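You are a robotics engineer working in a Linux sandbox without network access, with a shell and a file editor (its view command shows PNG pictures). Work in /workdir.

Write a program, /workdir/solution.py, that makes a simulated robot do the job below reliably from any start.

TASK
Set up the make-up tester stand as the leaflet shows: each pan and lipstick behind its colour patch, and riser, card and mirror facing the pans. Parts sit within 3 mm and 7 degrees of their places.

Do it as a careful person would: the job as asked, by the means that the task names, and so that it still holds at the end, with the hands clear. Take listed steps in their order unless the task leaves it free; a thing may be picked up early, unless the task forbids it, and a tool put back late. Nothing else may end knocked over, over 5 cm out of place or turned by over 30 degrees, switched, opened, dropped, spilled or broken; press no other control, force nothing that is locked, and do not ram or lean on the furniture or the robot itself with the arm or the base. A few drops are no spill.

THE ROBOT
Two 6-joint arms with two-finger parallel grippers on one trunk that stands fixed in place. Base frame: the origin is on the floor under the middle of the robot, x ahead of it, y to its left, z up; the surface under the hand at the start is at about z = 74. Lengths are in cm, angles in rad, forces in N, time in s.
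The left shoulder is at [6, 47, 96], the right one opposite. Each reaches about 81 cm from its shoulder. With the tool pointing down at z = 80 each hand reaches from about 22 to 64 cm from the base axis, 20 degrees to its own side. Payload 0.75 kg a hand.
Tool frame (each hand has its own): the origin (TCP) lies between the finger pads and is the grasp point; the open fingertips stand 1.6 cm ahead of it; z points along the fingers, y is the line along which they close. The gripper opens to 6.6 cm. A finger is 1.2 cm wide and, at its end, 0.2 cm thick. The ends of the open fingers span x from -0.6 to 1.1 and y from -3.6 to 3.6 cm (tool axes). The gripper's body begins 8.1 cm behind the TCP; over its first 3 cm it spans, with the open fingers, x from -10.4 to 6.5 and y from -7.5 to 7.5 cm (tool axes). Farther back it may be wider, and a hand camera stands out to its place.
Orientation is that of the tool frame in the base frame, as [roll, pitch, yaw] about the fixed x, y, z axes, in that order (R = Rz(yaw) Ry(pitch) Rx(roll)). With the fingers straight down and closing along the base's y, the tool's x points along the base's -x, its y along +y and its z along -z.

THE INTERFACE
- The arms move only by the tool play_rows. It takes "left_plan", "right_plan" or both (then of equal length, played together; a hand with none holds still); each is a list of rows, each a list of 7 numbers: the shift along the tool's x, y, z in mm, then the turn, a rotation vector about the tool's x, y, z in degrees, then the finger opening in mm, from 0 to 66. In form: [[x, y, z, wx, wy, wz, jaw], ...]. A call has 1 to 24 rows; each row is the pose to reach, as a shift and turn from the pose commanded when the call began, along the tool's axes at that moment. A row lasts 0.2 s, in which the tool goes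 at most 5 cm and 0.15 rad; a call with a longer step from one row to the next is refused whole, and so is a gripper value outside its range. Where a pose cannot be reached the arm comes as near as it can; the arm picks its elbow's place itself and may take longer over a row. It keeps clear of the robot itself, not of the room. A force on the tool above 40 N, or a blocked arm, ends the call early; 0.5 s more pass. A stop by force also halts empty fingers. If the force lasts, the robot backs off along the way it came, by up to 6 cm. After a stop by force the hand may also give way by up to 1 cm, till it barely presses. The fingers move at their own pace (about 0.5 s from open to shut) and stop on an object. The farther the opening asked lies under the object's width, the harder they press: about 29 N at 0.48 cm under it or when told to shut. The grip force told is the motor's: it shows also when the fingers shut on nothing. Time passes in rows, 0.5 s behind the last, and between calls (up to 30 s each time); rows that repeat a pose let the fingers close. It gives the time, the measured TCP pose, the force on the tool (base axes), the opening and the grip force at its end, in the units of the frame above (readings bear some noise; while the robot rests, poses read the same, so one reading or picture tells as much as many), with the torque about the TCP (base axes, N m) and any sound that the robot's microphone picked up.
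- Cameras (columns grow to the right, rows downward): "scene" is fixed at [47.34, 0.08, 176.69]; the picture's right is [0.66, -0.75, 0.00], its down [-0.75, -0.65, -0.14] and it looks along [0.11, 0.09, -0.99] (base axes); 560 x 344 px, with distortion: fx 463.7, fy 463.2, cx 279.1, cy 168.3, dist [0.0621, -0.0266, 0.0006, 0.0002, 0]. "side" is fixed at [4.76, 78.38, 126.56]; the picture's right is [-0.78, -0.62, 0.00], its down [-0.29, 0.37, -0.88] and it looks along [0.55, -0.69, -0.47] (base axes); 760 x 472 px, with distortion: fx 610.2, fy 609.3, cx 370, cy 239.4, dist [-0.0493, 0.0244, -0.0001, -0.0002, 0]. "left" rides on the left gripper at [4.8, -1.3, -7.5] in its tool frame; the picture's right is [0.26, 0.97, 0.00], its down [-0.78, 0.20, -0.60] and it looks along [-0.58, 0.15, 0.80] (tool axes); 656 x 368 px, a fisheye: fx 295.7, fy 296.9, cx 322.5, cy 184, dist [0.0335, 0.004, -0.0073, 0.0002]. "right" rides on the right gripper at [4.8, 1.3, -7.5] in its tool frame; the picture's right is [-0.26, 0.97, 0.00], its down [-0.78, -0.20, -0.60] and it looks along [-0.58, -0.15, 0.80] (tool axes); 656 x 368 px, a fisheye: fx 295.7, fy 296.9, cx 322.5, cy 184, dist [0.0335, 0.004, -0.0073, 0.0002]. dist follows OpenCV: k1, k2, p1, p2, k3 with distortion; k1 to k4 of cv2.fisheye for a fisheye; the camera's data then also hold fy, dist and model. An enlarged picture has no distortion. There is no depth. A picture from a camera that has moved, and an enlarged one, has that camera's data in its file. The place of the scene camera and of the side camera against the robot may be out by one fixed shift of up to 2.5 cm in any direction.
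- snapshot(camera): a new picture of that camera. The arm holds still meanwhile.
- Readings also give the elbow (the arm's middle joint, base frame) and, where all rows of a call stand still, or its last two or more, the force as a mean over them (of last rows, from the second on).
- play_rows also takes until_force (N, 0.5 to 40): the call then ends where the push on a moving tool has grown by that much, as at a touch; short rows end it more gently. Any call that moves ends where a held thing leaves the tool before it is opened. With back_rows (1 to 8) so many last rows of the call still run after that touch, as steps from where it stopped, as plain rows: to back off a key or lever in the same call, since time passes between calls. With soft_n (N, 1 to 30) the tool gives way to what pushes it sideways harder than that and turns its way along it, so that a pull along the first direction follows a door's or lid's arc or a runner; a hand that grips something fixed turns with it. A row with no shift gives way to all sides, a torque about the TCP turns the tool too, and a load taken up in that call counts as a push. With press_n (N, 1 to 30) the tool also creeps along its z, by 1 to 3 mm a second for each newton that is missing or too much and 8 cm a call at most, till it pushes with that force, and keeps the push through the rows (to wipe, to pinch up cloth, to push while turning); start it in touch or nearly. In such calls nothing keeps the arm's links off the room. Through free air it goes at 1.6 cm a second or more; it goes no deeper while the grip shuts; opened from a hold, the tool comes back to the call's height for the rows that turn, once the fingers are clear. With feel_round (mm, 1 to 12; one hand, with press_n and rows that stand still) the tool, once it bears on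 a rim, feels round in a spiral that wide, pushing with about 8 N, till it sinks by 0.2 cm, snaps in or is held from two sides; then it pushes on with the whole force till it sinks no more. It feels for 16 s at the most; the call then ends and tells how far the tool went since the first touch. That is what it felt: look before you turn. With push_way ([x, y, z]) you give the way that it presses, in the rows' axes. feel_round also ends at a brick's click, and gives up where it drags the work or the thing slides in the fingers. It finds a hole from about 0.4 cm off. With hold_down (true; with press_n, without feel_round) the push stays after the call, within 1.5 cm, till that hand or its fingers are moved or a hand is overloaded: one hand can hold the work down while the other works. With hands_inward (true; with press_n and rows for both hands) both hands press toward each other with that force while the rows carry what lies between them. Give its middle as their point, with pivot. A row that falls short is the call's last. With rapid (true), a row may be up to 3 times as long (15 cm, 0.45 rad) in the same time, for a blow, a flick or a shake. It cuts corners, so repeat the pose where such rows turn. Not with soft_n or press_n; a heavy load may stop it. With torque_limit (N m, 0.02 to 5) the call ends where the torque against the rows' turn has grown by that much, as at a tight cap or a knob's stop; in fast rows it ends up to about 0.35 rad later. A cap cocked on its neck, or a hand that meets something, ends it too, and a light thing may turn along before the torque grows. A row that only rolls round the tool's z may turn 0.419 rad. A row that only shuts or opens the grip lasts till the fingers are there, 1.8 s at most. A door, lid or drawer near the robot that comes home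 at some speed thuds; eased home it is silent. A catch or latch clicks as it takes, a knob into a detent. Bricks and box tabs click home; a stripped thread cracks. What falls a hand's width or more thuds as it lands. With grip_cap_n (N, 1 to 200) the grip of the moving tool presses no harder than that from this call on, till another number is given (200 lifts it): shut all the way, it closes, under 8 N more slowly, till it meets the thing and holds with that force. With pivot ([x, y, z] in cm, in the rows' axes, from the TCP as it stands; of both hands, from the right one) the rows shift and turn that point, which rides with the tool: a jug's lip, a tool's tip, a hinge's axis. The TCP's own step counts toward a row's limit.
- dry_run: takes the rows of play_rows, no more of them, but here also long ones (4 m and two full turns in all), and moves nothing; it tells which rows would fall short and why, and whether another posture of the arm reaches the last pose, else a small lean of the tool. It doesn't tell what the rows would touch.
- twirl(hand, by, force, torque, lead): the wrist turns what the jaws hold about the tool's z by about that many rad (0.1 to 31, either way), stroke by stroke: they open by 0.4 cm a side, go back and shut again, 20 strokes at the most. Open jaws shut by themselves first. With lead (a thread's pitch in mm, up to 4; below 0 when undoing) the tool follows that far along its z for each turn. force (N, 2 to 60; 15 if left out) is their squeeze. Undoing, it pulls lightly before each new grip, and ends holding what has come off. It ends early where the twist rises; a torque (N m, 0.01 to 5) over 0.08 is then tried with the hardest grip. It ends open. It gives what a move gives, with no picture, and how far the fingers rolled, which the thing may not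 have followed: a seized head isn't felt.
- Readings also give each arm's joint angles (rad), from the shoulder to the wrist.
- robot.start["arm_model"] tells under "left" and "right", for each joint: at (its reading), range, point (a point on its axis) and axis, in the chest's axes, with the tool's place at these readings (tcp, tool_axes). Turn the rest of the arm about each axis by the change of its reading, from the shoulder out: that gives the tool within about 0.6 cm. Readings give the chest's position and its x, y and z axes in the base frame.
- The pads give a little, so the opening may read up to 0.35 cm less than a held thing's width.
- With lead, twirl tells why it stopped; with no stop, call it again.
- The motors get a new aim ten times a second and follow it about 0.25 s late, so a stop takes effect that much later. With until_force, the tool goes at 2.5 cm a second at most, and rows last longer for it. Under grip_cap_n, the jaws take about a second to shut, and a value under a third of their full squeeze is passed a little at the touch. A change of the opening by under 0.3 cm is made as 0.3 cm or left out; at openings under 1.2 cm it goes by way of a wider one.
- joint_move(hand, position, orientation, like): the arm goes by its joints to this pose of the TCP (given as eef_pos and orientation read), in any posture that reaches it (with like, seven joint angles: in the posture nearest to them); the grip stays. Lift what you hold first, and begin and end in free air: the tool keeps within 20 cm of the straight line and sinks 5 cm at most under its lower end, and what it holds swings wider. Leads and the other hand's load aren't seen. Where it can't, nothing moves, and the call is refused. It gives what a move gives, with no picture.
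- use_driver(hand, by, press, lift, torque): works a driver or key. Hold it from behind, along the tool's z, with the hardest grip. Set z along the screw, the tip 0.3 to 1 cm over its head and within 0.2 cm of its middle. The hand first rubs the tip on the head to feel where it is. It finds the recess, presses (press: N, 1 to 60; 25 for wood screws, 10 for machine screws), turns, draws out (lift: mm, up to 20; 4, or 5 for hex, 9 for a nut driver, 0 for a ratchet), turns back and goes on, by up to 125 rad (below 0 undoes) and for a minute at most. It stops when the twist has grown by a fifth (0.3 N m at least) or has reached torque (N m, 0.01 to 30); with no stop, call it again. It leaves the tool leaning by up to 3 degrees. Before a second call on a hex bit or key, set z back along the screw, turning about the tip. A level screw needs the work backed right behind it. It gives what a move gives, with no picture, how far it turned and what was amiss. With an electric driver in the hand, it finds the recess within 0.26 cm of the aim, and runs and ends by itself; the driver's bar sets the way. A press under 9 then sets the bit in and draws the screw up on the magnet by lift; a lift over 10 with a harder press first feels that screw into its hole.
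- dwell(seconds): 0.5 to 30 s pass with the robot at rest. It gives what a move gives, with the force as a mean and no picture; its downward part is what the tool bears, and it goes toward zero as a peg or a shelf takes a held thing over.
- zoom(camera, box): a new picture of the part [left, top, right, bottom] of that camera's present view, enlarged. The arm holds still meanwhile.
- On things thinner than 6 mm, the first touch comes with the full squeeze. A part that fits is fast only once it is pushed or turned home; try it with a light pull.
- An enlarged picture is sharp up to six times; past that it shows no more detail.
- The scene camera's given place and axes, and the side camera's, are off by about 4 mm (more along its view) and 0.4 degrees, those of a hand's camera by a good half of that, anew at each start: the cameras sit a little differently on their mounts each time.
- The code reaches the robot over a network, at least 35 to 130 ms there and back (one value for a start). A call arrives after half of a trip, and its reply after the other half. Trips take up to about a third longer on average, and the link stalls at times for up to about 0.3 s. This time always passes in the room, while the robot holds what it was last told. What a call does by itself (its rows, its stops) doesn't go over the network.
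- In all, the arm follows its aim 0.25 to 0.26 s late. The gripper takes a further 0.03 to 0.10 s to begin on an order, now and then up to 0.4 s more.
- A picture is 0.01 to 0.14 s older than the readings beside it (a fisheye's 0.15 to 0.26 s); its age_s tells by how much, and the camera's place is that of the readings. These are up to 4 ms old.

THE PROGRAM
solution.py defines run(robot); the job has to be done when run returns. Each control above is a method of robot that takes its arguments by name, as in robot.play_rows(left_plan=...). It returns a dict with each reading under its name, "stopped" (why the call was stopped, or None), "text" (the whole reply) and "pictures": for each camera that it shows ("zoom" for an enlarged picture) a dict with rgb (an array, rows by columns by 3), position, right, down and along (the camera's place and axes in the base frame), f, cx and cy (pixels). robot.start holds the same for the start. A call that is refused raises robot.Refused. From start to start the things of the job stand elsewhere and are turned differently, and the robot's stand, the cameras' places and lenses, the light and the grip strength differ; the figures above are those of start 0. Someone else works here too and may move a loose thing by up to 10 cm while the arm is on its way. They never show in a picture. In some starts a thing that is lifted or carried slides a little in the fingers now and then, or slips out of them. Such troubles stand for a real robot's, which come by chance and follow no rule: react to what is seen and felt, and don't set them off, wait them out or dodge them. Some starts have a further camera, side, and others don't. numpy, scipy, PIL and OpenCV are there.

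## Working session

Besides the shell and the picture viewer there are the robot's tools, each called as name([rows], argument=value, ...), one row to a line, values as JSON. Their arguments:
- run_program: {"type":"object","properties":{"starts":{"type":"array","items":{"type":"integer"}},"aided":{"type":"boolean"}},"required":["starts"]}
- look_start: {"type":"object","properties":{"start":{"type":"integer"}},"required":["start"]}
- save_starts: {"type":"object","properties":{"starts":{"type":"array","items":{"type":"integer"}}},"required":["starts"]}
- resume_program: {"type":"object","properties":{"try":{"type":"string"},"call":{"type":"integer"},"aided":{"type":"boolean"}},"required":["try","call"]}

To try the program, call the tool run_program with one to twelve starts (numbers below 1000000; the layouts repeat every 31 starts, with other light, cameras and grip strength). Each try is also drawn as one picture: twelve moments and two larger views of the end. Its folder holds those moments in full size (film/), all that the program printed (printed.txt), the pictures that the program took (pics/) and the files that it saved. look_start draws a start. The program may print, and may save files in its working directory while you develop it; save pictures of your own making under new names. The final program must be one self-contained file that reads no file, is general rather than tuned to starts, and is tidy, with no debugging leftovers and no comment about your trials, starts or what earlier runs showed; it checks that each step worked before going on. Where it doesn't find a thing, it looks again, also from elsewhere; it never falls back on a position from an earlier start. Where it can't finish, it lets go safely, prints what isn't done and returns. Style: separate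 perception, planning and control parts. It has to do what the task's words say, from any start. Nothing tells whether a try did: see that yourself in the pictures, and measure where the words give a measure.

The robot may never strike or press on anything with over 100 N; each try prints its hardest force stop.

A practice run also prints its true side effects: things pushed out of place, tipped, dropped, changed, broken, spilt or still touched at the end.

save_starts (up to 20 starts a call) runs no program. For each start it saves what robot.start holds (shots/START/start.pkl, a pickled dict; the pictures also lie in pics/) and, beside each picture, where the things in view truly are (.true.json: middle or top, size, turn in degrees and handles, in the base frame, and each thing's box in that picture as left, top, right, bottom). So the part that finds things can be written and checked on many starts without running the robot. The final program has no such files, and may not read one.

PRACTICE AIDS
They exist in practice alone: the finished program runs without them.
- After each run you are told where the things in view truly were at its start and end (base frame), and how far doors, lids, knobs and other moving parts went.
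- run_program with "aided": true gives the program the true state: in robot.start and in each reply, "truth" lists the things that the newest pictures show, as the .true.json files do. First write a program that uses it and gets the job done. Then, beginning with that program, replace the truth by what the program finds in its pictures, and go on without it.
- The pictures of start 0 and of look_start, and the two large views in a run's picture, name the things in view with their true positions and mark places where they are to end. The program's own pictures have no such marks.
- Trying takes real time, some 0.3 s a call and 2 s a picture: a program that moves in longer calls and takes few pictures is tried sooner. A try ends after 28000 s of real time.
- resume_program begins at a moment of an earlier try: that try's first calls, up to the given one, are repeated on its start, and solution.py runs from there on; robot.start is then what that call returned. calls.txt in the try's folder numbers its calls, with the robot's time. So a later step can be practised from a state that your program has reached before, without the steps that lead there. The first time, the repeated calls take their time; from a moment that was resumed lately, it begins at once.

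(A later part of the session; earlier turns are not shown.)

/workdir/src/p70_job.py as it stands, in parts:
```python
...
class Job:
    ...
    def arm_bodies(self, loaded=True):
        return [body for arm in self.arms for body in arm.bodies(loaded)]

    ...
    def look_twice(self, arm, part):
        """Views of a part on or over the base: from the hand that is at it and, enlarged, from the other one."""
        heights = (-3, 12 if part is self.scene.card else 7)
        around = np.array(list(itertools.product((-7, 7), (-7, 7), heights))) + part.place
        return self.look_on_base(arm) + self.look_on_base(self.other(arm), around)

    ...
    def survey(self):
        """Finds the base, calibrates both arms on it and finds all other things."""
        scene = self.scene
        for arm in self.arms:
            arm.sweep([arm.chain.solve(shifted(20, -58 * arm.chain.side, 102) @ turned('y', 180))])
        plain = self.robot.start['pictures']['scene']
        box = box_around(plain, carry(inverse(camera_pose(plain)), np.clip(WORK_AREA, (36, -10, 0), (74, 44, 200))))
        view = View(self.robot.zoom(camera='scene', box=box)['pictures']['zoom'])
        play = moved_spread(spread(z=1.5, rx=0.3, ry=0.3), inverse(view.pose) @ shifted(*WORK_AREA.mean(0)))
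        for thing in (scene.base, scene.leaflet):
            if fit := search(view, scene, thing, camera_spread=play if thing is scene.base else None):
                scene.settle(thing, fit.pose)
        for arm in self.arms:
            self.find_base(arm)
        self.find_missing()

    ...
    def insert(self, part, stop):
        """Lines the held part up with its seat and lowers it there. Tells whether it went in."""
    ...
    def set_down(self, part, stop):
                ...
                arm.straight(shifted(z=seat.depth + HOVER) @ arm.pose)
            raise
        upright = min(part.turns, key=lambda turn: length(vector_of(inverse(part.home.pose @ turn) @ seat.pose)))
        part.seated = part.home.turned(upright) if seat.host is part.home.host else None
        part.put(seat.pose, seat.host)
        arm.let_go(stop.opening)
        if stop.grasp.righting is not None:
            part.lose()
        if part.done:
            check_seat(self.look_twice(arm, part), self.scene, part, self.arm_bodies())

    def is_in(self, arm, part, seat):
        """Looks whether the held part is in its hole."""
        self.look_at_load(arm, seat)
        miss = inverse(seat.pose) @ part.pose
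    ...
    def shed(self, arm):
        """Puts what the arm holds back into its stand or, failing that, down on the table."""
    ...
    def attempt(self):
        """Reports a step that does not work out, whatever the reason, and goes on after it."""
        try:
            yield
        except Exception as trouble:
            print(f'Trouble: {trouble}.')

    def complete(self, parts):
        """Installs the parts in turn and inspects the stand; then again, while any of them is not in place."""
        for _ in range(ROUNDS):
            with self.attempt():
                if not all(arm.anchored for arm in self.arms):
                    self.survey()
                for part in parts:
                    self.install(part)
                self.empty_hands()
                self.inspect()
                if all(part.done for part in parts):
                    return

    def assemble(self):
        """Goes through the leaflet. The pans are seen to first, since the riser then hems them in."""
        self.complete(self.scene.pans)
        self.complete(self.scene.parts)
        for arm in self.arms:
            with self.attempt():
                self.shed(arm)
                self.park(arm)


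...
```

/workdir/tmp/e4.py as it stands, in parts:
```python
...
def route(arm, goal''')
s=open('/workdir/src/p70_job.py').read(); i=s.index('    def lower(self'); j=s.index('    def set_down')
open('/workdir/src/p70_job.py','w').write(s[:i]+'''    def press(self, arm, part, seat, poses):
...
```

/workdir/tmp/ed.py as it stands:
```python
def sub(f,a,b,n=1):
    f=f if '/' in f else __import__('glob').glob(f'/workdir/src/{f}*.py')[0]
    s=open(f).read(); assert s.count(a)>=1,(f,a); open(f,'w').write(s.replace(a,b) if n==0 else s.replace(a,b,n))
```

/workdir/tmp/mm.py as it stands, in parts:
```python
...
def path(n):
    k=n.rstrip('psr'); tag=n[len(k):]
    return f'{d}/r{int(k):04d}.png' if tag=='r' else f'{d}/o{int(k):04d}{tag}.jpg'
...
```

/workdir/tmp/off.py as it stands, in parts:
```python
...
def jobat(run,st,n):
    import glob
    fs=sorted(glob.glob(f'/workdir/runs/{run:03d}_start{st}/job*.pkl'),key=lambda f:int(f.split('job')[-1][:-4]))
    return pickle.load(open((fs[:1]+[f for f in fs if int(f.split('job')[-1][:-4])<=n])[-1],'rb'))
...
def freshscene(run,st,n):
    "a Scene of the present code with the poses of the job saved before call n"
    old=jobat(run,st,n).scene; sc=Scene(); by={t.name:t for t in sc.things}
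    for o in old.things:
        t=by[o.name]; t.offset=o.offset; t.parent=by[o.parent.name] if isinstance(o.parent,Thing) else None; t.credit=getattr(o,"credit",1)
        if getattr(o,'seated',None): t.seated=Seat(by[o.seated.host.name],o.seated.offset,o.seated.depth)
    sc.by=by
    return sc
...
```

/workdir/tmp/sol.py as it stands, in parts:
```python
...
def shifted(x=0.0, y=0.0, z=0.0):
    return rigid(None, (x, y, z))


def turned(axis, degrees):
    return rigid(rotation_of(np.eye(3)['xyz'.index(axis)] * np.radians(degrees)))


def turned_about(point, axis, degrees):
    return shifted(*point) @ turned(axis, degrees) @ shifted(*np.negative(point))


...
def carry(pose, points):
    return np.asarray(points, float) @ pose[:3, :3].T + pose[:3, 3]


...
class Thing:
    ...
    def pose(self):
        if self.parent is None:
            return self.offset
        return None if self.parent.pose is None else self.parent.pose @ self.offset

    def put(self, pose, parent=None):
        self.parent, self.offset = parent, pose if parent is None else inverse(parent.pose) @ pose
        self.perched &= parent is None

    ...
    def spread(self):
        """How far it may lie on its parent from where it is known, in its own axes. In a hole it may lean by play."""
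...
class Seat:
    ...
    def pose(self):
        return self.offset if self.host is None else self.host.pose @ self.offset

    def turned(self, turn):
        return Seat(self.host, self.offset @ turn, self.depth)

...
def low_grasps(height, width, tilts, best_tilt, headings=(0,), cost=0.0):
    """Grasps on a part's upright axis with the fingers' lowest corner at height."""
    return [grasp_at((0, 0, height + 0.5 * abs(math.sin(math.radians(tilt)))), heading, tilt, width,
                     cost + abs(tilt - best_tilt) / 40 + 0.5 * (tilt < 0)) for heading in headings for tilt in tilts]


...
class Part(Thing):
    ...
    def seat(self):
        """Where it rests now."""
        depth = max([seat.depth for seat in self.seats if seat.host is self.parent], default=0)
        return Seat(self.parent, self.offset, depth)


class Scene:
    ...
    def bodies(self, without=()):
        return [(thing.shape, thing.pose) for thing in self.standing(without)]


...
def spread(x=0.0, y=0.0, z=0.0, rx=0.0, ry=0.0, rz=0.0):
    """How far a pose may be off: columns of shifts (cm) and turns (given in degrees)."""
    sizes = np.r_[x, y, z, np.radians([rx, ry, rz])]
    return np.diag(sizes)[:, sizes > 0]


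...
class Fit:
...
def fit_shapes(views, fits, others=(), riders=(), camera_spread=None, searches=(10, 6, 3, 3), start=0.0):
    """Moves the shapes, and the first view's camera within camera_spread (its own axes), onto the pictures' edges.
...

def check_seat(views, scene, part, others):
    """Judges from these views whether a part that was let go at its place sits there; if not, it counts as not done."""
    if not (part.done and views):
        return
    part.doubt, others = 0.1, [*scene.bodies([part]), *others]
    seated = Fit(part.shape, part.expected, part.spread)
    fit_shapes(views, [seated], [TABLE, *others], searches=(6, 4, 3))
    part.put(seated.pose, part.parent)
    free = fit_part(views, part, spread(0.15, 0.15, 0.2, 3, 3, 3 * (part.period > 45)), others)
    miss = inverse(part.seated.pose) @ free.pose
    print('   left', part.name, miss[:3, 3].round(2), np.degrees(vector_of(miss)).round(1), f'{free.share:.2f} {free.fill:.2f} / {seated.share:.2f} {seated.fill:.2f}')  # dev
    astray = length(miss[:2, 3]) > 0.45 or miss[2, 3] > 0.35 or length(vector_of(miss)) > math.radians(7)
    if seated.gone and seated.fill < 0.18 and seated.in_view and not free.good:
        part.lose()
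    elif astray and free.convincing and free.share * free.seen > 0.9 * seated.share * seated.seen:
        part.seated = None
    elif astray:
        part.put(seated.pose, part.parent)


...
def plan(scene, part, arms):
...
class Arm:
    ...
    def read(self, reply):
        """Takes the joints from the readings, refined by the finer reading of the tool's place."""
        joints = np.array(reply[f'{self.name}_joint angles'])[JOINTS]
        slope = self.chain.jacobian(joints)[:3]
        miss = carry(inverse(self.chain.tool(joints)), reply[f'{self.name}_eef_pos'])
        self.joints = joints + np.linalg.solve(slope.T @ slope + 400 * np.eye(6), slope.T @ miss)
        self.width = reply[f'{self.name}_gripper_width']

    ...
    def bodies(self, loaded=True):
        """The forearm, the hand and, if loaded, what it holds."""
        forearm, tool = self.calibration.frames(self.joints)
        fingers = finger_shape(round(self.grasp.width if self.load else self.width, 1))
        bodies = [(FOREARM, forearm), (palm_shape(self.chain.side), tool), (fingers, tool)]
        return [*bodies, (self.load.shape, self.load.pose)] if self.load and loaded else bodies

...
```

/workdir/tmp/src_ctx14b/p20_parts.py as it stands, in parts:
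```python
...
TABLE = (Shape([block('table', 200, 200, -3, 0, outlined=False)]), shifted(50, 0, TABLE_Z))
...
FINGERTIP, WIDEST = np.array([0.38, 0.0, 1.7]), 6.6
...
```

```bash
cd /workdir && cat src/p50_planning.py
```

```text
# ---------------------------------------------------------------------------
# Planning
# ---------------------------------------------------------------------------

STANDOFF, HOVER, RELEASE_ROOM = 6.0, 2.0, 0.7
MEETING_AT = (40, 0, 99)
BLOCKED = 100.0


def room_bodies(scene, without=()):
    """All that stands in the way. Parts at their places count as upright, since they give way within their play."""
    wall = [] if scene.leaflet.pose is None else [(WALL, scene.leaflet.pose)]
    return [TABLE, TRUNK, *wall, *((thing.shape, thing.seated.pose if thing.done else thing.pose)
                                   for thing in scene.standing(without))]


class Obstacles:
    """Bodies to keep clear of."""

    def __init__(self, bodies):
        self.bodies = bodies
        self.middles = np.array([carry(pose, shape.middle) for shape, pose in bodies])
        self.radii = np.array([shape.radius for shape, _ in bodies])

    def crowding(self, shape, pose, least, ample):
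        """A cost for each body that comes nearer to the shape than ample; BLOCKED if nearer than least."""
        near = length(self.middles - carry(pose, shape.middle)) < self.radii + shape.radius + ample
        gaps = np.array([gap_between(shape, pose, *self.bodies[index], ample) for index in np.flatnonzero(near)])
        return (((ample - gaps) / (ample - least)) ** 2 + BLOCKED * (gaps < least)).sum()

    def hand_cost(self, arm, tool, opening, finger_room=(0.02, 0.7)):
        return (self.crowding(finger_shape(round(opening, 1)), tool, *finger_room)
                + self.crowding(palm_shape(arm.chain.side), tool, 0.4, 2.5))

    def arm_cost(self, arm, joints, opening, finger_room=(0.02, 0.7)):
        forearm, tool = arm.calibration.frames(joints)
        return self.hand_cost(arm, tool, opening, finger_room) + self.crowding(FOREARM, forearm, 1, 3)


def strain(arm, tools):
    """A cost of coming near the joints' limits at these poses of the tool; BLOCKED if one is out of reach."""
    room = math.inf
    for tool in tools:
        room = min(room, arm.chain.room(arm.calibration.solve(tool)))
        if room < 0:
            return BLOCKED
    return 8 * max(0.35 - room, 0) ** 2


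class Stop:
    """An arm picks a part up from a seat, or sets it down there."""

    def __init__(self, arm, grasp, seat, picking, obstacles):
        if grasp.righting is not None and seat.host is None and not picking:
            seat = Seat(None, seat.offset @ grasp.righting)
        self.arm, self.grasp, self.seat, self.obstacles = arm, grasp, seat, obstacles
        self.opening = grasp.opening if picking else grasp.width + RELEASE_ROOM
        entry, holding = ((seat.pose @ grasp.entry, seat.turned(grasp.tipping)) if picking
                          else (seat.pose @ grasp.pose, seat))
        self.tools = [entry, holding.raised(seat.depth + HOVER) @ grasp.pose, entry @ shifted(z=-STANDOFF)]
        self.strain = strain(arm, self.tools) + seat.slant / 4

    def cost(self):
        cost = self.strain
        for tool, opening, weight in zip(self.tools, (self.opening, self.grasp.width, self.opening), (1, 0.5, 0.5)):
            if cost < BLOCKED:
                crowding = self.obstacles.arm_cost(self.arm, self.arm.calibration.solve(tool), opening)
                cost += crowding if crowding >= BLOCKED else weight * crowding
        return cost


@dataclass
class Hold:
    """An arm holds the part already."""
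    arm: object
    grasp: Grasp
    strain = cost = 0.0

    @classmethod
    def of(cls, arm):
        return cls(arm, replace(arm.grasp, pose=inverse(arm.load.offset), cost=0, lean=0))


def stops(hands, part, seat, picking, obstacles):
    """For each (arm, grasp) of hands that reaches the seat, its stops: one for each way the part may lie there."""
    seats = [seat.turned(turn) for turn in part.turns]
    if not picking:
        seats = [one.slanted(slant) for one in seats for slant in part.slants]
    every = {hand: [Stop(*hand, one, picking, obstacles) for one in seats] for hand in hands}
    return {hand: near for hand, options in every.items()
            if (near := [stop for stop in options if stop.strain < BLOCKED])}


def cheapest(options, trials=60):
    """The cost and steps of the cheapest of options, which lists (fixed cost, steps); BLOCKED, None if none is free."""
    best, best_cost = None, BLOCKED
    for bound, fixed, steps in sorted(((fixed + sum(step.strain for step in steps), fixed, steps)
                                       for fixed, steps in options), key=lambda entry: entry[0]):
        trials -= best is not None
        if bound >= best_cost or trials < 0:
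            break
        cost = fixed
        for step in steps:
            cost += step.cost if cost < best_cost else 0
        if cost < best_cost:
            best, best_cost = steps, cost
    return best_cost, best


def direct_leg(picks, places, trials=60):
    """The best pick and place with the same arm and grasp."""
    return cheapest([(grasp.cost, (pick, place)) for arm, grasp in picks
                     for pick in picks[arm, grasp] for place in places.get((arm, grasp), ())], trials)


def free_stops(options, count=50):
    """The best free stop of each arm and grasp, for the cheapest of them."""
    best = (cheapest([(0, (stop,)) for stop in some], 2)[1] for some in options.values())
    return sorted((steps[0] for steps in best if steps), key=lambda stop: stop.cost + stop.grasp.cost)[:count]


def free_spots(scene, obstacles, cost):
    """The places on the table with room for a part, the cheapest first."""
    table = ConvexHull(np.vstack(list(scene.trodden.values()))).equations
    spots = [spot for spot in np.mgrid[24:84:2.5, -36:60:2.5].reshape(2, -1).T
             if (table[:, :2] @ spot + table[:, 2]).max() < -1.5]
    return (spot for spot in sorted(spots, key=cost) if obstacles.crowding(SPOT, standing(*spot, 0), 0.1, 0.2) == 0)


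def table_leg(scene, part, picks, places, obstacles):
    """The best pick and place that leave the part on the table where it can be taken straight to its place."""
    legs = (resting_leg(scene, part, rest, picks, places, obstacles)
            for rest, _ in part.rests if not (part.stand and rest is UPRIGHT))
    return next((leg for leg in legs if leg[1]), (BLOCKED, None))


def resting_leg(scene, part, rest, picks, places, obstacles):
    """A table_leg that leaves the part in the attitude rest."""
    def remoteness(spot):
        return 0.1 * length(spot - part.pose[:2, 3]) + sum(
            min((max(length(spot - arm.chain.shoulder[:2]) - 50, 0) ** 2 / 20 for arm, _ in hands), default=0)
            for hands in (picks, places))

    best_cost, best, period = BLOCKED, None, part.period if rest is UPRIGHT else 360
    rest = shifted(*-carry(rest, part.shape.middle)[:2]) @ rest
    for count, spot in enumerate(itertools.islice(free_spots(scene, obstacles, remoteness), 80)):
        for yaw in range(count * 20 % 45, period, 45):
            seat = Seat(None, standing(*spot, yaw) @ rest)
            if obstacles.crowding(part.shape, seat.raised(0.6), 0.3, 0.5) == 0:
                first, leg = direct_leg(picks, stops(picks, part, seat, False, obstacles), 5)
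                second = direct_leg(stops(places, part, seat, True, obstacles), places, 5)[0] if leg else 0
                if first + second < best_cost:
                    best_cost, best = first + second, leg
        if best_cost < 1.5 + 0.5 * count:
            break
    return best_cost, best


def return_leg(scene, arm):
    """The stop at which the arm can put its load back into the stand that it came from; or None."""
    part, hold = arm.load, Hold.of(arm)
    if part.stand is None or part.stand.host.pose is None:
        return None
    places = stops([(arm, hold.grasp)], part, part.stand, False, Obstacles(room_bodies(scene, [part])))
    steps = direct_leg({(arm, hold.grasp): [hold]}, places)[1]
    return steps and steps[1]


def shedding(scene, arm):
    """A pose of the tool in which its load just touches the table where it has room to topple; or None."""
    part, obstacles = arm.load, Obstacles(room_bodies(scene))
    x, y, _ = carry(part.pose, part.shape.middle)
    drop = TABLE_Z + 0.1 - carry(part.pose, part.shape.points)[:, 2].min()

    def risk(spot):
        return length(spot - (x, y)) + 20 * obstacles.crowding(SPOT, standing(*spot, 0), 0, 2 * part.shape.radius)

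    for spot in free_spots(scene, obstacles, risk):
        tool = shifted(*spot - (x, y), drop) @ arm.pose
        if (strain(arm, [tool, shifted(z=HOVER) @ tool])
                + obstacles.hand_cost(arm, tool, arm.grasp.width + RELEASE_ROOM)
                + obstacles.crowding(part.shape, tool @ part.offset, 0.05, 0.1)) < BLOCKED:
            return tool
    return None


class Meeting:
    """The arm of one stop hands a part over to that of another, which takes it turned about its axis by turn."""
    strain = 0.0

    def __init__(self, give, take, turn, poses, strains):
        self.give, self.take, self.turn, self.poses, self.strains = give, take, turn, poses, strains
        self.pose = None

    def cost(self):
        give, take = self.give, self.take
        cost = 0
        for back, gape in ((0, 0), (0, 2), (STANDOFF / 2, 2)):
            for staying, moving, frame in ((give, take, self.turn), (take, give, inverse(self.turn))):
                hand = Obstacles([(shape, staying.grasp.pose)
                                  for shape in (finger_shape(round(staying.grasp.width, 1)),
                                                palm_shape(staying.arm.chain.side))])
                tool = frame @ moving.grasp.pose @ shifted(z=-back)
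                cost += hand.hand_cost(moving.arm, tool, moving.grasp.width + gape, (0.5, 2.5))
                if cost >= BLOCKED:
                    return cost
        costs = (self.strains(give.arm, give.grasp, 0) + self.strains(take.arm, take.grasp, round(yaw_of(self.turn)))
                 + [lean_of(pose) / 60 for pose in self.poses])
        self.pose = self.poses[np.argmin(costs)]
        return cost / 3 + costs.min()


def passing_leg(part, picks, places):
    """The best pick by one arm, place by the other and meeting of the two."""
    poses = [standing(*MEETING_AT[:2], yaw, MEETING_AT[2]) @ turned('x', nod) @ turned('y', sway)
             @ shifted(*-part.shape.middle)
             for yaw in range(0, 360, 30) for nod in (-35, 0, 35) for sway in (-35, 0, 35)]

    @functools.cache
    def strains(arm, grasp, yaw):
        tools = [pose @ turned('z', yaw) @ grasp.pose for pose in poses]
        return np.array([strain(arm, [tool, tool @ shifted(z=-STANDOFF - 2)])
                         + 0.1 * abs(arm.calibration.solve(tool)[3]) for tool in tools])

    return cheapest([(sum(stop.grasp.cost + stop.cost - stop.strain for stop in (give, take)),
                      (give, take, Meeting(give, take, turn, poses, strains)))
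                     for give, take in itertools.product(free_stops(picks), free_stops(places))
                     if give.arm is not take.arm for turn in part.turns[::2]], 150)


def hands_for(part, arms):
    return [(arm, grasp) for arm in arms for grasp in part.grasps if (arm, grasp) not in part.failed]


def relay_leg(scene, part, arms):
    """Steps that hand a held part to the other arm only for that to hand it back in a better grasp; or None."""
    hold = Hold.of(part.parent)
    held = {(hold.arm, hold.grasp): [hold]}
    hands = [(arm, grasp) for arm, grasp in hands_for(part, arms) if not grasp.lean]
    relays = {hand: [Hold(*hand)] for hand in hands if passing_leg(part, held, {hand: [Hold(*hand)]})[1]}
    back = passing_leg(part, relays, stops(hands, part, part.home, False, Obstacles(room_bodies(scene))))[1]
    return back and passing_leg(part, held, {(back[0].arm, back[0].grasp): [back[0]]})[1]


def clearing_leg(scene, part, arms):
    """If a neighbour leaves no room to pick the part up: that neighbour, and the steps that put it aside."""
    def is_free(without):
        rest = Obstacles(room_bodies(scene, without))
        return bool(free_stops(stops(hands_for(part, arms), part, part.seat, True, rest)))

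    loose = [other for other in scene.parts if other in scene.standing([part]) and other.rests and not other.done]
    for other in [] if is_free([part]) else sorted(loose, key=lambda other: length(other.place - part.place))[:3]:
        if is_free([part, other]):
            hands, obstacles = hands_for(other, arms), Obstacles(room_bodies(scene, [other]))
            picks, places = (stops(hands, other, seat, seat is not other.home, obstacles)
                             for seat in (other.seat, other.home))
            return other, table_leg(scene, other, picks, places, obstacles)[1]
    return None, None


def plan(scene, part, arms):
    """The next steps for a part: a pick or a hold, a place, and maybe a meeting between them; or None."""
    obstacles = Obstacles(room_bodies(scene, [part, *scene.load(part)]))
    hands = hands_for(part, arms)
    if part.parent in arms:
        hold = Hold.of(part.parent)
        picks = {(hold.arm, hold.grasp): [hold]}
        hands += list(picks) * ((hold.arm, hold.arm.grasp) not in part.failed)
    else:
        picks = stops(hands, part, part.seat, True, obstacles)
    cost, steps = direct_leg(picks, stops([hand for hand in hands if hand in picks], part, part.home, False, obstacles))
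    if cost > 3.5:
        places = stops([(arm, grasp) for arm, grasp in hands if not grasp.lean], part, part.home, False, obstacles)
        other_cost, other = passing_leg(part, picks, places) if part.stand else (BLOCKED, None)
        if not part.stand or part.parent is None and not (steps or other):
            other_cost, other = table_leg(scene, part, picks, places, obstacles)
        if other_cost + 1.5 < cost:
            return other
    return steps


def corner_first(stop):
    """How a card goes into its slot: the seat at which one corner dips in, well short of the slot's end,
    and the poses by which the card is then slid to that end and levelled."""
    def way(side):
        tipped = turned_about((6 * side, 0, 0), 'y', 6 * side)
        end = seat.pose @ shifted(0.3 * side, 0, seat.depth - 0.65)
        return Seat(seat.host, seat.offset @ shifted(x=-side) @ tipped, seat.depth), [end @ tipped, end]

    def cost(side):
        tools = [way(side)[0].raised(height) @ grasp.pose for height in (0, HOVER)]
        return strain(stop.arm, tools) - 0.2 * side * carry(grasp.pose, FINGERTIP)[0]

    seat, grasp = stop.seat, stop.grasp
    return way(min((-1, 1), key=cost))


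def route(arm, goal, obstacles):
    """Postures that lead from where the arm is to the joints goal, raised and drawn back as far as is needed."""
    def aside(joints, rise, back):
        tool = arm.calibration.frames(joints)[1]
        inward = unit((arm.chain.shoulder - tool[:3, 3]) * (1, 1, 0))
        return np.clip(arm.calibration.solve(shifted(*back * inward + (0, 0, rise)) @ tool), *arm.chain.limits.T)

    def cost_at(joints):
        cost = obstacles.arm_cost(arm, joints, arm.width if arm.load else max(arm.width, arm.jaw), (0.1, 1.5))
        if arm.load:
            cost += obstacles.crowding(arm.load.shape, arm.calibration.frames(joints)[1] @ arm.load.offset, 0.2, 1.8)
        return cost

    best, best_cost = None, math.inf
    for rise, back in sorted(itertools.product((0, 3, 6, 10, 15, 21), (0, 5, 11)), key=sum):
        corners = ([arm.joints, aside(arm.joints, rise, back), aside(goal, rise, back), goal] if rise + back
                   else [arm.joints, goal])
        cost = 0.04 * (rise + back)
        for joints in (start + share * (end - start) for start, end in zip(corners, corners[1:])
                       for share in np.linspace(0, 1, int(arm.chain.travel(start, end) / 2.5) + 2)[1:]):
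            cost += max(cost_at(joints) - 0.2, 0) if cost < best_cost else 0
        if cost < best_cost:
            best, best_cost = corners[1:], cost
    return best


def viewing(arm, target, distance, slant):
    """The tool's pose from which its camera sees the target, looking down at it by slant from the plumb line."""
    ahead = np.subtract(target, arm.chain.shoulder)
    sight = turned('z', math.degrees(math.atan2(ahead[1], ahead[0]))) @ turned('y', 180 - slant)
    return shifted(*target) @ sight @ shifted(z=-distance) @ turned('y', 12) @ shifted(*-arm.mount[:3, 3])


def watching(arm, eye, target):
    """The tool's pose with its camera at eye and the target in view."""
    x, y, z = np.subtract(target, eye)
    sight = turned('z', math.degrees(math.atan2(y, x))) @ turned('y', math.degrees(math.atan2(math.hypot(x, y), z)))
    return shifted(*eye) @ sight @ turned('y', 15) @ shifted(*-arm.mount[:3, 3])


def fronting(arm, pose, obstacles):
    """A pose of the tool, well clear of all things, from which its camera has a full view of a part's face; or None."""
    sights = [carry(turned('z', 180 + aside * arm.chain.side) @ turned('y', -rise), (distance, 0, 0))
              for aside in range(10, 111, 10) for rise in (30, 40, 50) for distance in (28, 35, 42)]
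    for sight in sorted(sights, key=lambda sight: length(sight) / 100 - abs(unit(sight) @ pose[:3, 1])):
        tool = watching(arm, pose[:3, 3] + sight, carry(pose, (0, 0, 3)))
        if tool[0, 3] > 24 and strain(arm, [tool]) < 0.5 \
                and obstacles.arm_cost(arm, arm.calibration.solve(tool), WIDEST, (5, 6)) < 0.1:
            return tool
    return None
```

```bash
cd /workdir && cat tmp/y5.py; echo -----; cat tmp/y4.py; echo ----; cat tmp/off.py; echo ---; cat tmp/full.py; grep -n "def merit" -A12 src/p3*.py; grep -n "^class Fit" -A75 src/p30_vision.py
```

```text
from y4 import *
import multiprocessing as mp
C=list(cases())
def hyp(vs,part,others,off,sp,se):
    out=[]
    for yaw in (0,90,180,270):
        T=turned('z',yaw); pose=part.home.pose@T@shifted(off)@turned_about((-1.335,0,0),'y',-10.8)
        f=Fit(part.shape,pose,sp); fit_shapes(vs,[f],[TABLE,*others],searches=se); out.append(f)
    return out
VAR={'a':(0.25,spread(0.1,0.1,0.03,1,1,1.5),(6,4,3)),'b':(0.3,spread(0.15,0.1,0.07,1,1,1.5),(9,6,4,3)),'c':(0.3,spread(0.15,0.1,0.07,1.5,1.5,1.5),(6,4,3,3))}
def one(i):
    tag,kind,label,vs,sc,part,others=C[i]
    others=[*sc.bodies([part]),*others]; part.doubt=0.1
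    seated=Fit(part.shape,part.expected,part.spread); fit_shapes(vs,[seated],[TABLE,*others],searches=(6,4,3))
    lev=Fit(part.shape,part.home.pose,spread(0.1,0.1,0.07,0.7,0.7,1.5)); fit_shapes(vs,[lev],[TABLE,*others],searches=(6,4,3))
    return tag,kind,label,(seated.share,seated.seen),(lev.share,lev.seen),{k:[(f.share,f.seen,*np.concatenate(rel(part,f.pose))) for f in hyp(vs,part,others,*v)] for k,v in VAR.items()}
if __name__=='__main__':
    with mp.Pool(2) as P: R=P.map(one,range(len(C)))
    pickle.dump(R,open('/workdir/tmp/y5.pkl','wb'))
    for k in VAR:
      for ref in (3,4):
        for kind in ('set','insp'):
            pos=np.sort([max(h[0] for h in r[5][k])-r[ref][0] for r in R if r[1]==kind and r[2] is not None]); neg=np.sort([max(h[0] for h in r[5][k])-r[ref][0] for r in R if r[1]==kind and r[2] is None])
            print(k,ref,kind,'pos',pos.round(2).tolist(),'neg',len(neg),neg[-7:].round(2).tolist())
-----
import sys; sys.path.insert(0,'/workdir/tmp')
from off import *
END={144:{'blue':270},145:{},146:{'orange':0,'purple':270},147:{'grey':180,'pink':90},148:{'grey':270,'brown':180,'pink':0,'orange':180,'green':90},166:{'blue':270,'pink':90,'green':0}}
EARLY={144:{'orange':90},145:{'green':180,'purple':0,'pink':180,'grey':270},146:{'gold':0,'grey':90}}
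def cases():
    "yield (tag, kind, label, views, scene, part, others)"
    for st in END:
        d=f'/workdir/runs/045_start{st}'; R=load(d+'/checks.pkl'); V={}; looks={r['n']:r for r in load(d+'/looks.pkl') if 'cam' in r}
        setdowns={}
        for r in R:
            c=r['part'].split()[0]; kind='set' if r['others'] else 'insp'
            if kind=='set': setdowns[c]=setdowns.get(c,0)+1
            later=any(q['part']==r['part'] and q['others'] and q['ns'][0]>r['ns'][0] for q in R)
            label=EARLY.get(st,{}).get(c) if later else END[st].get(c)
            vs=[]
            for n,cam in zip(r['ns'],r['cams']):
                if n not in V: V[n]=rawview(45,st,n)
                V[n].pose=cam; vs.append(V[n])
            sc=Scene(); sc.settle(sc.base,r['base'])
            for t in sc.things:
                if t.parent is not None: t.parent=t.offset=None
            for p in sc.pans:
                if p.name in r['placed'] and length(r['placed'][p.name][:3,3]-p.home.pose[:3,3])<1:
                    p.put(r['placed'][p.name],sc.base); p.seated=p.home.turned(min(p.turns,key=lambda T:length(vector_of(inverse(p.home.pose@T)@p.pose))))
            part=[p for p in sc.pans if p.name==r['part']][0]
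            o=r['others']; others=[(FOREARM,o[0]),(palm_shape(-1),o[1]),(finger_shape(round(r['widths'][0],1)),o[2])] if o else []
            yield f'{st} {c:6s} {r["ns"][0]}',kind,label,vs,sc,part,others
def rel(part,pose):
    "miss in the base's axes, of the pan's middle"
    T=inverse(part.seated.pose)@part.home.pose; m=inverse(part.home.pose)@pose@T
    return carry(m,(0,0,.725))-(0,0,.725),np.degrees(vector_of(m))
if __name__=='__main__':
    for tag,kind,label,vs,sc,part,others in cases():
        if label is None: continue
        others=[*sc.bodies([part]),*others]; part.doubt=0.1
        seated=Fit(part.shape,part.expected,part.spread); fit_shapes(vs,[seated],[TABLE,*others],searches=(6,4,3))
        part.put(seated.pose,part.parent); free=fit_part(vs,part,spread(0.15,0.15,0.2,3,3,3),others)
        s,a=rel(part,free.pose); out=f'{tag} {kind:4s} {label:3d} seat {seated.share:.2f}/{seated.seen} free {free.share:.2f}/{free.seen} {s.round(2)} {a[:2].round(0)} |'
        for yaw in (0,90,180,270):
            T=turned('z',yaw); pose=part.home.pose@T@shifted(0.25)@turned_about((-1.335,0,0),'y',-10.8)@inverse(T)
            f=Fit(part.shape,pose,spread(0.1,0.1,0.03,1,1,1.5)); fit_shapes(vs,[f],[TABLE,*others],searches=(6,4,3)); out+=f' {"*"*(yaw==label)}{f.share:.2f}/{f.seen}'
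        print(out)
----
from dev import *
def views(d):
    "yield (n, View with final pose, riders world bodies, look record)"
    cams=dict(load(d+'/cams.pkl'))
    for r in load(d+'/looks.pkl'):
        if 'cam' not in r: continue
        p=dict(cams[r['n']]); p['rgb']=np.asarray(Image.open(f"{d}/r{r['n']:04d}.png"))
        v=sol.View(p); v.pose=r['cam']; v.n=r['n']
        side=-1 if r['arm']=='left' else 1
        yield r,v,[(palm_shape(side),r['riders'][1]),(finger_shape(round(r['width'],1)),r['riders'][2])]
def getview(run,st,n):
    for r,v,b in views(f'/workdir/runs/{run:03d}_start{st}'):
        if r['n']==n: return r,v,b
def crop(v,point,half,size=400,bodies=(),others=()):
    u=v.pixels(np.array(point,float)[None])[0]; s=size/(2*half)
    im=overlay(v,bodies,others,scale=s) if len(bodies) else cv2.resize(np.uint8(255*np.clip(v.image/1.25,0,1)**0.8),None,fx=s,fy=s,interpolation=cv2.INTER_CUBIC)
    im=np.pad(im,((size,size),(size,size),(0,0))); x,y=np.clip((u*s+size-size/2).astype(int),0,im.shape[0]-size)
    return im[y:y+size,x:x+size]
def rawview(run,st,n):
    d=f'/workdir/runs/{run:03d}_start{st}'; p=dict(dict(load(d+'/cams.pkl'))[n]); p['rgb']=np.asarray(Image.open(f"{d}/r{n:04d}.png")); v=sol.View(p); v.n=n
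    return v
def jobat(run,st,n):
    import glob
    fs=sorted(glob.glob(f'/workdir/runs/{run:03d}_start{st}/job*.pkl'),key=lambda f:int(f.split('job')[-1][:-4]))
    return pickle.load(open((fs[:1]+[f for f in fs if int(f.split('job')[-1][:-4])<=n])[-1],'rb'))
def loud():
    old=sol.fit_shapes
    def f(views,fits,*a,**k):
        p=fits[0].pose; r=old(views,fits,*a,**k); x=fits[0]
        print(f'   try ({p[0,3]:.1f},{p[1,3]:.1f},{yaw_of(p):.0f}) -> ({x.pose[0,3]:.1f},{x.pose[1,3]:.1f},{yaw_of(x.pose):.0f}) seen {x.seen} share {x.share:.2f} shown {x.shown:.2f} fill {x.fill:.2f}'); return r
    sol.fit_shapes=f
def freshscene(run,st,n):
    "a Scene of the present code with the poses of the job saved before call n"
    old=jobat(run,st,n).scene; sc=Scene(); by={t.name:t for t in sc.things}
    for o in old.things:
        t=by[o.name]; t.offset=o.offset; t.parent=by[o.parent.name] if isinstance(o.parent,Thing) else None; t.credit=getattr(o,"credit",1)
        if getattr(o,'seated',None): t.seated=Seat(by[o.seated.host.name],o.seated.offset,o.seated.depth)
    sc.by=by
    return sc
def ridersof(v,b): return [(s,inverse(v.pose)@p) for s,p in b]
def edgeplot(v,shape,pose,others,half=None,size=700):
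    "outline points: green matched, red weak weight, yellow off"
    o=visible_outline(v,shape,pose,others); px,nm,w=find_edges(v,o,pose,3); u=v.pixels(carry(pose,o.points)); miss=np.abs(((px-u)*nm).sum(1))
    c=(u.min(0)+u.max(0))/2; half=half or (u.max(0)-u.min(0)).max()/2+12; s=size/(2*half)
    M=np.array([[s,0,size/2-s*c[0]],[0,s,size/2-s*c[1]]]); im=cv2.warpAffine(np.uint8(255*np.clip(v.image/1.25,0,1)**0.8),M,(size,size),flags=cv2.INTER_CUBIC)
    for p,ww,m in zip(u,w,miss): cv2.circle(im,tuple(int(x) for x in M@np.r_[p,1]),1,(0,255,0) if ww>.2 and m<1.6 else (255,0,0) if ww<=.2 else (255,255,0),-1)
    return im
---
import sys; sys.path.insert(0,'/workdir/tmp')
from dev import *
import traceback
def run(robot):
    out=sys.stdout; sys.stdout=open('log.txt','w',buffering=1); t0=time.time()
    robot=Spy(robot); hook(robot)
    try: sol.run(robot)
    except Exception: traceback.print_exc(file=sys.stdout)
    sys.stdout.close(); sys.stdout=out
    L=open('log.txt').read().splitlines()
    print(f'{robot.n} calls {time.time()-t0:.0f}s cpu {time.process_time():.0f}',{k:round(v) for k,v in TIMES.items()},' | '.join([l.strip()[:90] for l in L if l.startswith('Trouble')][:8]+L[-1:]))
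src/p35_survey.py:80:def merit(fit):
src/p35_survey.py-81-    return fit.fill * (fit.share - 0.35) * fit.seen ** 0.3
src/p35_survey.py-82-
src/p35_survey.py-83-
src/p35_survey.py-84-def worth(view, scene, thing, fit, others):
src/p35_survey.py-85-    """The merit of a thing's fit. The riser looks much alike on each of its long faces, but for its holes."""
src/p35_survey.py-86-    return merit(fit) + (hole_match(view, thing.shape, fit.pose, others) if thing is scene.riser else 0)
src/p35_survey.py-87-
src/p35_survey.py-88-
src/p35_survey.py-89-def mix_ups(shape, period=360):
src/p35_survey.py-90-    """Steps to poses that a fit is apt to confuse: a long shape slid along or reversed, a square one turned."""
src/p35_survey.py-91-    if shape.radius > LONG:
src/p35_survey.py-92-        return [shifted(x=slide * shape.radius) @ turned('z', yaw)
269:class Fit:
270-    """A shape's pose, free within spread (its own axes) on the fit that carries it, and how well pictures bear it out.
271-
272-    Of the seen points of its outline, share lie on a matching edge; of those on edges across its length, ends.
273-    Of its body, shown should be in the pictures; fill tells how well the colour matches there.
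274-    """
275-    shape: Shape
276-    pose: np.ndarray
277-    spread: np.ndarray = field(default_factory=spread)
278-    carrier: 'Fit' = None
279-    seen: int = 0
280-    share: float = 0.0
281-    ends: float = 1.0
282-    shown: float = 0.0
283-    fill: float = 0.0
284-
285-    @property
286-    def in_view(self):
287-        return self.shown > 0.55 or self.shown > 0.3 and self.seen > 250
288-
289-    @property
290-    def convincing(self):
291-        return self.seen >= 40 and self.share > 0.56 and self.fill > 0.55
292-
293-    @property
294-    def slid(self):
295-        """Whether a long shape may lie elsewhere along its length, with only its sides on their edges."""
296-        return self.shape.radius > LONG and self.share > 0.4 and self.ends < 0.25
297-
298-    @property
299-    def gone(self):
300-        return self.seen >= 40 and self.share < 0.3 and self.share + self.fill < 0.5
301-
302-    @property
303-    def good(self):
304-        return self.seen >= 20 and self.share > (min(0.45, 0.68 - 0.45 * self.fill) if self.fill > 0.25 else 0.75)
305-
306-
307-def pooled(fits):
308-    """The first of the fits, judged by how well the pictures bear out all of them."""
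309-    seen, share, shown, fill, area = np.array([(fit.seen, fit.share, fit.shown, fit.fill, fit.shape.areas.sum())
310-                                               for fit in fits]).T
311-    return replace(fits[0], seen=seen.sum(), share=np.average(share, weights=seen + 1e-6),
312-                   shown=np.average(shown, weights=area), fill=np.average(fill, weights=shown * area + 1e-6))
313-
314-
315-def fit_shapes(views, fits, others=(), riders=(), camera_spread=None, searches=(10, 6, 3, 3), start=0.0):
316-    """Moves the shapes, and the first view's camera within camera_spread (its own axes), onto the pictures' edges.
317-
318-    others are bodies that stand in the world, riders are bodies given in that camera's axes.
319-    start tells how far out along the columns of all the spreads the search begins.
320-    Gives how far the camera went along the columns of camera_spread, and the covariance of that.
321-    """
322-    def around(fit):
323-        return [*others, *((shape, views[0].pose @ pose) for shape, pose in riders),
324-                *((other.shape, other.pose) for other in fits if other is not fit)]
325-
326-    def ground(fit):
327-        return fit.carrier.pose if fit.carrier else np.eye(4)
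328-
329-    def move():
330-        views[0].pose = camera @ twist(camera_spread @ state[camera_slot])
331-        for fit, origin in zip(fits, origins):
332-            fit.pose = ground(fit) @ origin @ twist(fit.spread @ state[slots[fit]])
333-
334-    camera_spread = spread() if camera_spread is None else camera_spread
335-    bounds = np.cumsum([camera_spread.shape[1], *(fit.spread.shape[1] for fit in fits)])
336-    camera_slot, slots = slice(bounds[0]), {fit: slice(*pair) for fit, *pair in zip(fits, bounds, bounds[1:])}
337-    camera, origins = views[0].pose, [inverse(ground(fit)) @ fit.pose for fit in fits]
338-    state = np.zeros(bounds[-1]) + start
339-    move()
340-    for search in searches:
341-        found = []
342-        for view, fit in itertools.product(views, fits):
343-            outline = visible_outline(view, fit.shape, fit.pose, around(fit))
344-            found.append((view, fit, outline, *find_edges(view, outline, fit.pose, search)))
```

```bash
cd /workdir && cat > tmp/e.py <<'EOF'
from ed import *
sub('p38','''def check_seat(views''','''def check_rim(views, scene, pan, others):
    """Judges from close views whether a pan that was let go in its well has kept one edge up on the rim."""
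    def fitted(pose, play):
        fit = Fit(pan.shape, pose, play)
        fit_shapes(views, [fit], [TABLE, *scene.bodies([pan]), *others], searches=(6, 4, 3))
        return fit

    if not (pan.done and views):
        return
    pan.doubt, askew = 0.1, shifted(0.25) @ turned_about((-1.335, 0, 0), 'y', -10.8)
    seated = fitted(pan.expected, pan.spread)
    perched = max((fitted(pan.home.pose @ turn @ askew, spread(0.1, 0.1, 0.03, 1, 1, 1.5)) for turn in pan.turns),
                  key=lambda fit: fit.share)
    print('   rim', pan.name, f'{perched.share:.2f} {perched.fill:.2f} / {seated.share:.2f}')  # dev
    if perched.good and perched.share > seated.share + 0.03:
        pan.put(perched.pose, pan.parent)
        pan.seated = None


def check_seat(views''')
sub('p70','''        if part.done:
            check_seat(self.look_twice(arm, part), self.scene, part, self.arm_bodies())
''','''        if part.done:
            views = self.look_twice(arm, part)
            if part in self.scene.pans:
                check_rim(views, self.scene, part, self.arm_bodies())
            check_seat(views, self.scene, part, self.arm_bodies())
''')
s=open('/workdir/src/p70_job.py').read()
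a=s.index('    def complete(self, parts):'); b=s.index('        for arm in self.arms:\n            with self.attempt():\n                self.shed(arm)')
o=open('/workdir/tmp/src_ctx14b/p70_job.py').read()
oa=o.index('    def assemble(self):'); ob=o.index('        for arm in self.arms:\n            with self.attempt():\n                self.shed(arm)')
open('/workdir/src/p70_job.py','w').write(s[:a]+o[oa:ob]+s[b:])
EOF
(cd tmp && python3 e.py) && diff src/p70_job.py tmp/src_ctx14b/p70_job.py; python3 build.py
cat > tmp/y7.py <<'EOF'
import sys; sys.path.insert(0,'/workdir/tmp')
from off import *
extra=float(sys.argv[1]) if len(sys.argv)>1 else 0
for st in (146,166):
    job=jobat(45,st,9999); sc=freshscene(45,st,9999); arms=job.arms
    sc.trodden={sc.by[k.name]:v for k,v in job.scene.trodden.items()}
    for k,part in enumerate(sc.pans):
        for q in sc.pans[k:]: q.parent=q.offset=None; q.seated=None
        for q in sc.pans[:k]: q.put(q.home.pose,sc.base); q.seated=q.home
        if extra: part.grasps=part.grasps+low_grasps(extra,2.67,range(-25,41,5),15,cost=4)
        row=[]
        for yaw in (0,90,180,270):
            T=turned('z',yaw); part.put(part.home.pose@T@shifted(0.25)@turned_about((-1.335,0,0),'y',-10.8),sc.base)
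            t=time.time(); s=plan(sc,part,arms); row.append(f'none:{time.time()-t:.0f}s' if not s else f"{'home' if s[1].seat.host else 'table'}:{carry(s[0].grasp.pose,FINGERTIP)[2]:.1f}:{s[0].cost:.1f}:{time.time()-t:.0f}s")
        print(st,part.name,row,flush=True)
EOF
(timeout 500 python3 tmp/y7.py 0 > tmp/o0.txt 2>&1 & timeout 500 python3 tmp/y7.py 0.95 > tmp/o1.txt 2>&1; wait); cat tmp/o0.txt tmp/o1.txt; grep -n "def pan_shape" -B2 -A14 src/p20_parts.py; grep -n "def base_shape" -A32 src/p20_parts.py;  grep -n "def finger_shape" -A22 src/p*.py
```

```text
317,320c317
<             views = self.look_twice(arm, part)
<             if part in self.scene.pans:
<                 check_rim(views, self.scene, part, self.arm_bodies())
<             check_seat(views, self.scene, part, self.arm_bodies())
---
>             check_seat(self.look_twice(arm, part), self.scene, part, self.arm_bodies())
146 green pan ['home:0.8:0.6:0s', 'home:0.7:0.5:0s', 'home:0.9:0.4:0s', 'home:0.9:0.3:0s']
146 blue pan ['home:0.7:0.5:0s', 'none:3s', 'home:0.8:0.3:0s', 'none:2s']
146 purple pan ['home:0.7:0.4:0s', 'none:3s', 'home:0.7:0.3:0s', 'none:2s']
146 pink pan ['home:0.7:0.2:0s', 'none:3s', 'home:0.7:0.2:0s', 'none:2s']
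146 brown pan ['home:0.7:0.8:0s', 'home:0.7:0.4:0s', 'home:0.7:0.6:0s', 'home:0.9:0.4:0s']
146 orange pan ['home:0.7:0.5:0s', 'none:2s', 'home:0.7:0.4:0s', 'none:1s']
146 gold pan ['home:0.7:0.4:0s', 'none:2s', 'home:0.7:0.4:0s', 'none:3s']
146 grey pan ['home:0.7:0.4:0s', 'none:3s', 'home:0.7:0.4:0s', 'none:3s']
166 green pan ['home:0.7:0.4:0s', 'home:0.7:0.3:0s', 'home:0.7:0.2:0s', 'home:0.7:0.2:0s']
166 blue pan ['home:0.7:0.2:0s', 'none:3s', 'home:0.7:0.1:0s', 'none:2s']
166 purple pan ['home:0.7:0.1:0s', 'none:3s', 'home:0.7:0.1:0s', 'none:3s']
166 pink pan ['home:0.7:0.1:0s', 'none:3s', 'home:0.7:0.1:0s', 'none:2s']
166 brown pan ['home:0.7:0.4:0s', 'home:0.7:0.5:0s', 'home:0.7:0.4:0s', 'home:0.9:0.4:0s']
166 orange pan ['home:0.7:0.4:0s', 'none:2s', 'home:0.7:0.4:0s', 'none:2s']
166 gold pan ['home:0.7:0.4:0s', 'none:1s', 'home:0.7:0.4:0s', 'none:1s']
166 grey pan ['home:0.7:0.4:0s', 'none:1s', 'home:0.7:0.4:0s', 'none:1s']
146 green pan ['home:0.8:0.6:0s', 'home:0.7:0.5:0s', 'home:0.9:0.4:0s', 'home:0.9:0.3:0s']
146 blue pan ['home:0.7:0.5:0s', 'home:1.1:0.5:2s', 'home:0.8:0.3:0s', 'home:1.2:1.0:3s']
146 purple pan ['home:0.7:0.4:0s', 'home:1.1:0.5:2s', 'home:0.7:0.3:0s', 'home:1.1:0.8:2s']
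146 pink pan ['home:0.7:0.2:0s', 'home:1.1:0.5:2s', 'home:0.7:0.2:0s', 'home:1.1:0.7:2s']
146 brown pan ['home:0.7:0.8:0s', 'home:0.7:0.4:0s', 'home:0.7:0.6:0s', 'home:0.9:0.4:0s']
146 orange pan ['home:0.7:0.5:0s', 'home:1.1:0.5:2s', 'home:0.7:0.4:0s', 'home:1.1:0.9:2s']
146 gold pan ['home:0.7:0.4:0s', 'home:1.1:0.5:2s', 'home:0.7:0.4:0s', 'home:1.1:0.9:2s']
146 grey pan ['home:0.7:0.4:0s', 'home:1.1:0.5:1s', 'home:0.7:0.4:0s', 'home:1.1:0.9:1s']
166 green pan ['home:0.7:0.4:0s', 'home:0.7:0.3:0s', 'home:0.7:0.2:0s', 'home:0.7:0.2:0s']
166 blue pan ['home:0.7:0.2:0s', 'home:1.1:0.5:2s', 'home:0.7:0.1:0s', 'home:1.1:0.6:1s']
166 purple pan ['home:0.7:0.1:0s', 'home:1.1:0.5:1s', 'home:0.7:0.1:0s', 'home:1.1:0.5:1s']
166 pink pan ['home:0.7:0.1:0s', 'home:1.1:0.5:1s', 'home:0.7:0.1:0s', 'home:1.1:0.5:1s']
166 brown pan ['home:0.7:0.4:0s', 'home:0.7:0.5:0s', 'home:0.7:0.4:0s', 'home:0.9:0.4:0s']
166 orange pan ['home:0.7:0.4:0s', 'home:1.1:0.5:2s', 'home:0.7:0.4:0s', 'home:1.1:0.9:2s']
166 gold pan ['home:0.7:0.4:0s', 'home:1.1:0.5:2s', 'home:0.7:0.4:0s', 'home:1.1:0.9:2s']
166 grey pan ['home:0.7:0.4:0s', 'home:1.1:0.5:2s', 'home:0.7:0.4:0s', 'home:1.1:0.9:2s']
29-
30-
31:def pan_shape(colour):
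32-    return Shape([block(colour, 2.67, 2.67, 0, 1.45)], step=0.12)
33-
34-
35-def lipstick_shape(colour):
36-    return Shape([block(colour, 1.86, 1.86, 0, 4.14), lathed('brass', [(0.735, 4.14), (0.735, 5.55)]),
37-                  lathed(colour, [(0.61, 5.55), (0.61, 6.3), (0.43, 7.0), (0.15, 7.3)])], step=0.15)
38-
39-
40-def riser_shape():
41-    marks = [Mark(colour, 'black', rectangle(2.03, 1.15), shifted(x - RISER_AT[0], -1.705, 1.75) @ turned('x', 90))
42-             for x, colour in zip(COLUMNS, LIPSTICK_ROW)]
43-    return Shape([block('black', 16, 3.4, 0, 2.78)], marks)
44-
45-
19:def base_shape():
20-    solids = [*white_block(24, 16.4, 0, PLATE_TOP), *white_block(13, 1.5, PLATE_TOP, 3.0, SLOT_AT),
21-              block('brass', 2.35, 2.35, PLATE_TOP, 3.57, SOCKET_AT),
22-              lathed('brass', [(0.94, PLATE_TOP), (0.94, 4.2)], BIG_TUBE_AT),
23-              lathed('brass', [(0.74, PLATE_TOP), (0.74, 4.2)], SMALL_TUBE_AT)]
24-    solids += [lathed('brass', [(0.35, PLATE_TOP), (0.35, 2.2), (0.2, 2.4)], (RISER_AT[0] + side, RISER_AT[1]))
25-               for side in (-6, 6)]
26-    marks = [Mark(colour, 'white', rectangle(2.4, 0.55), shifted(x, y - 1.9, PLATE_TOP + 0.005))
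27-             for y, colours in PAN_ROWS for x, colour in zip(COLUMNS, colours)]
28-    return Shape(solids, marks)
29-
30-
31-def pan_shape(colour):
32-    return Shape([block(colour, 2.67, 2.67, 0, 1.45)], step=0.12)
33-
34-
35-def lipstick_shape(colour):
36-    return Shape([block(colour, 1.86, 1.86, 0, 4.14), lathed('brass', [(0.735, 4.14), (0.735, 5.55)]),
37-                  lathed(colour, [(0.61, 5.55), (0.61, 6.3), (0.43, 7.0), (0.15, 7.3)])], step=0.15)
38-
39-
40-def riser_shape():
41-    marks = [Mark(colour, 'black', rectangle(2.03, 1.15), shifted(x - RISER_AT[0], -1.705, 1.75) @ turned('x', 90))
42-             for x, colour in zip(COLUMNS, LIPSTICK_ROW)]
43-    return Shape([block('black', 16, 3.4, 0, 2.78)], marks)
44-
45-
46-def card_shape():
47-    corners = rectangle(12, 13) + (0, 6.5)
48-    prints = [('card', corners)]
49-    for colour, radius, middle in (('blush', 4.85, (-3.65, 1.65)), ('cream', 4.05, (4.05, 1.35))):
50-        blob = np.clip(circle(radius, 40) + middle, corners[0], corners[2])
51-        prints.append((colour, blob[ConvexHull(blob).vertices]))
src/p20_parts.py:104:def finger_shape(opening):
src/p20_parts.py-105-    """Both fingers in the tool's axes; only their wedges are outlined."""
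src/p20_parts.py-106-    solids = []
src/p20_parts.py-107-    for side in (-1, 1):
src/p20_parts.py-108-        wedge = [(x, y, 1.7) for x in (-0.12, 0.88) for y in (0.027, 0.196)]
src/p20_parts.py-109-        wedge += [(x, y, -3.5) for x in (-1.22, 1.98) for y in (0.497, 2.27)]
src/p20_parts.py-110-        root = [(x, y, z) for x, z in ((-1.3, -3.4), (2.1, -3.4), (-2.2, -4.2), (2.95, -4.2), (-2.2, -8.1), (2.4, -8.1),
src/p20_parts.py-111-                                       (2.95, -5.4)) for y in (0.49, 2.55)]
src/p20_parts.py-112-        solids += [Solid('black', [(x, side * (opening / 2 + y), z) for x, y, z in corners], corners is wedge)
src/p20_parts.py-113-                   for corners in (wedge, root)]
src/p20_parts.py-114-    return Shape(solids, step=0.15)
src/p20_parts.py-115-
src/p20_parts.py-116-
```

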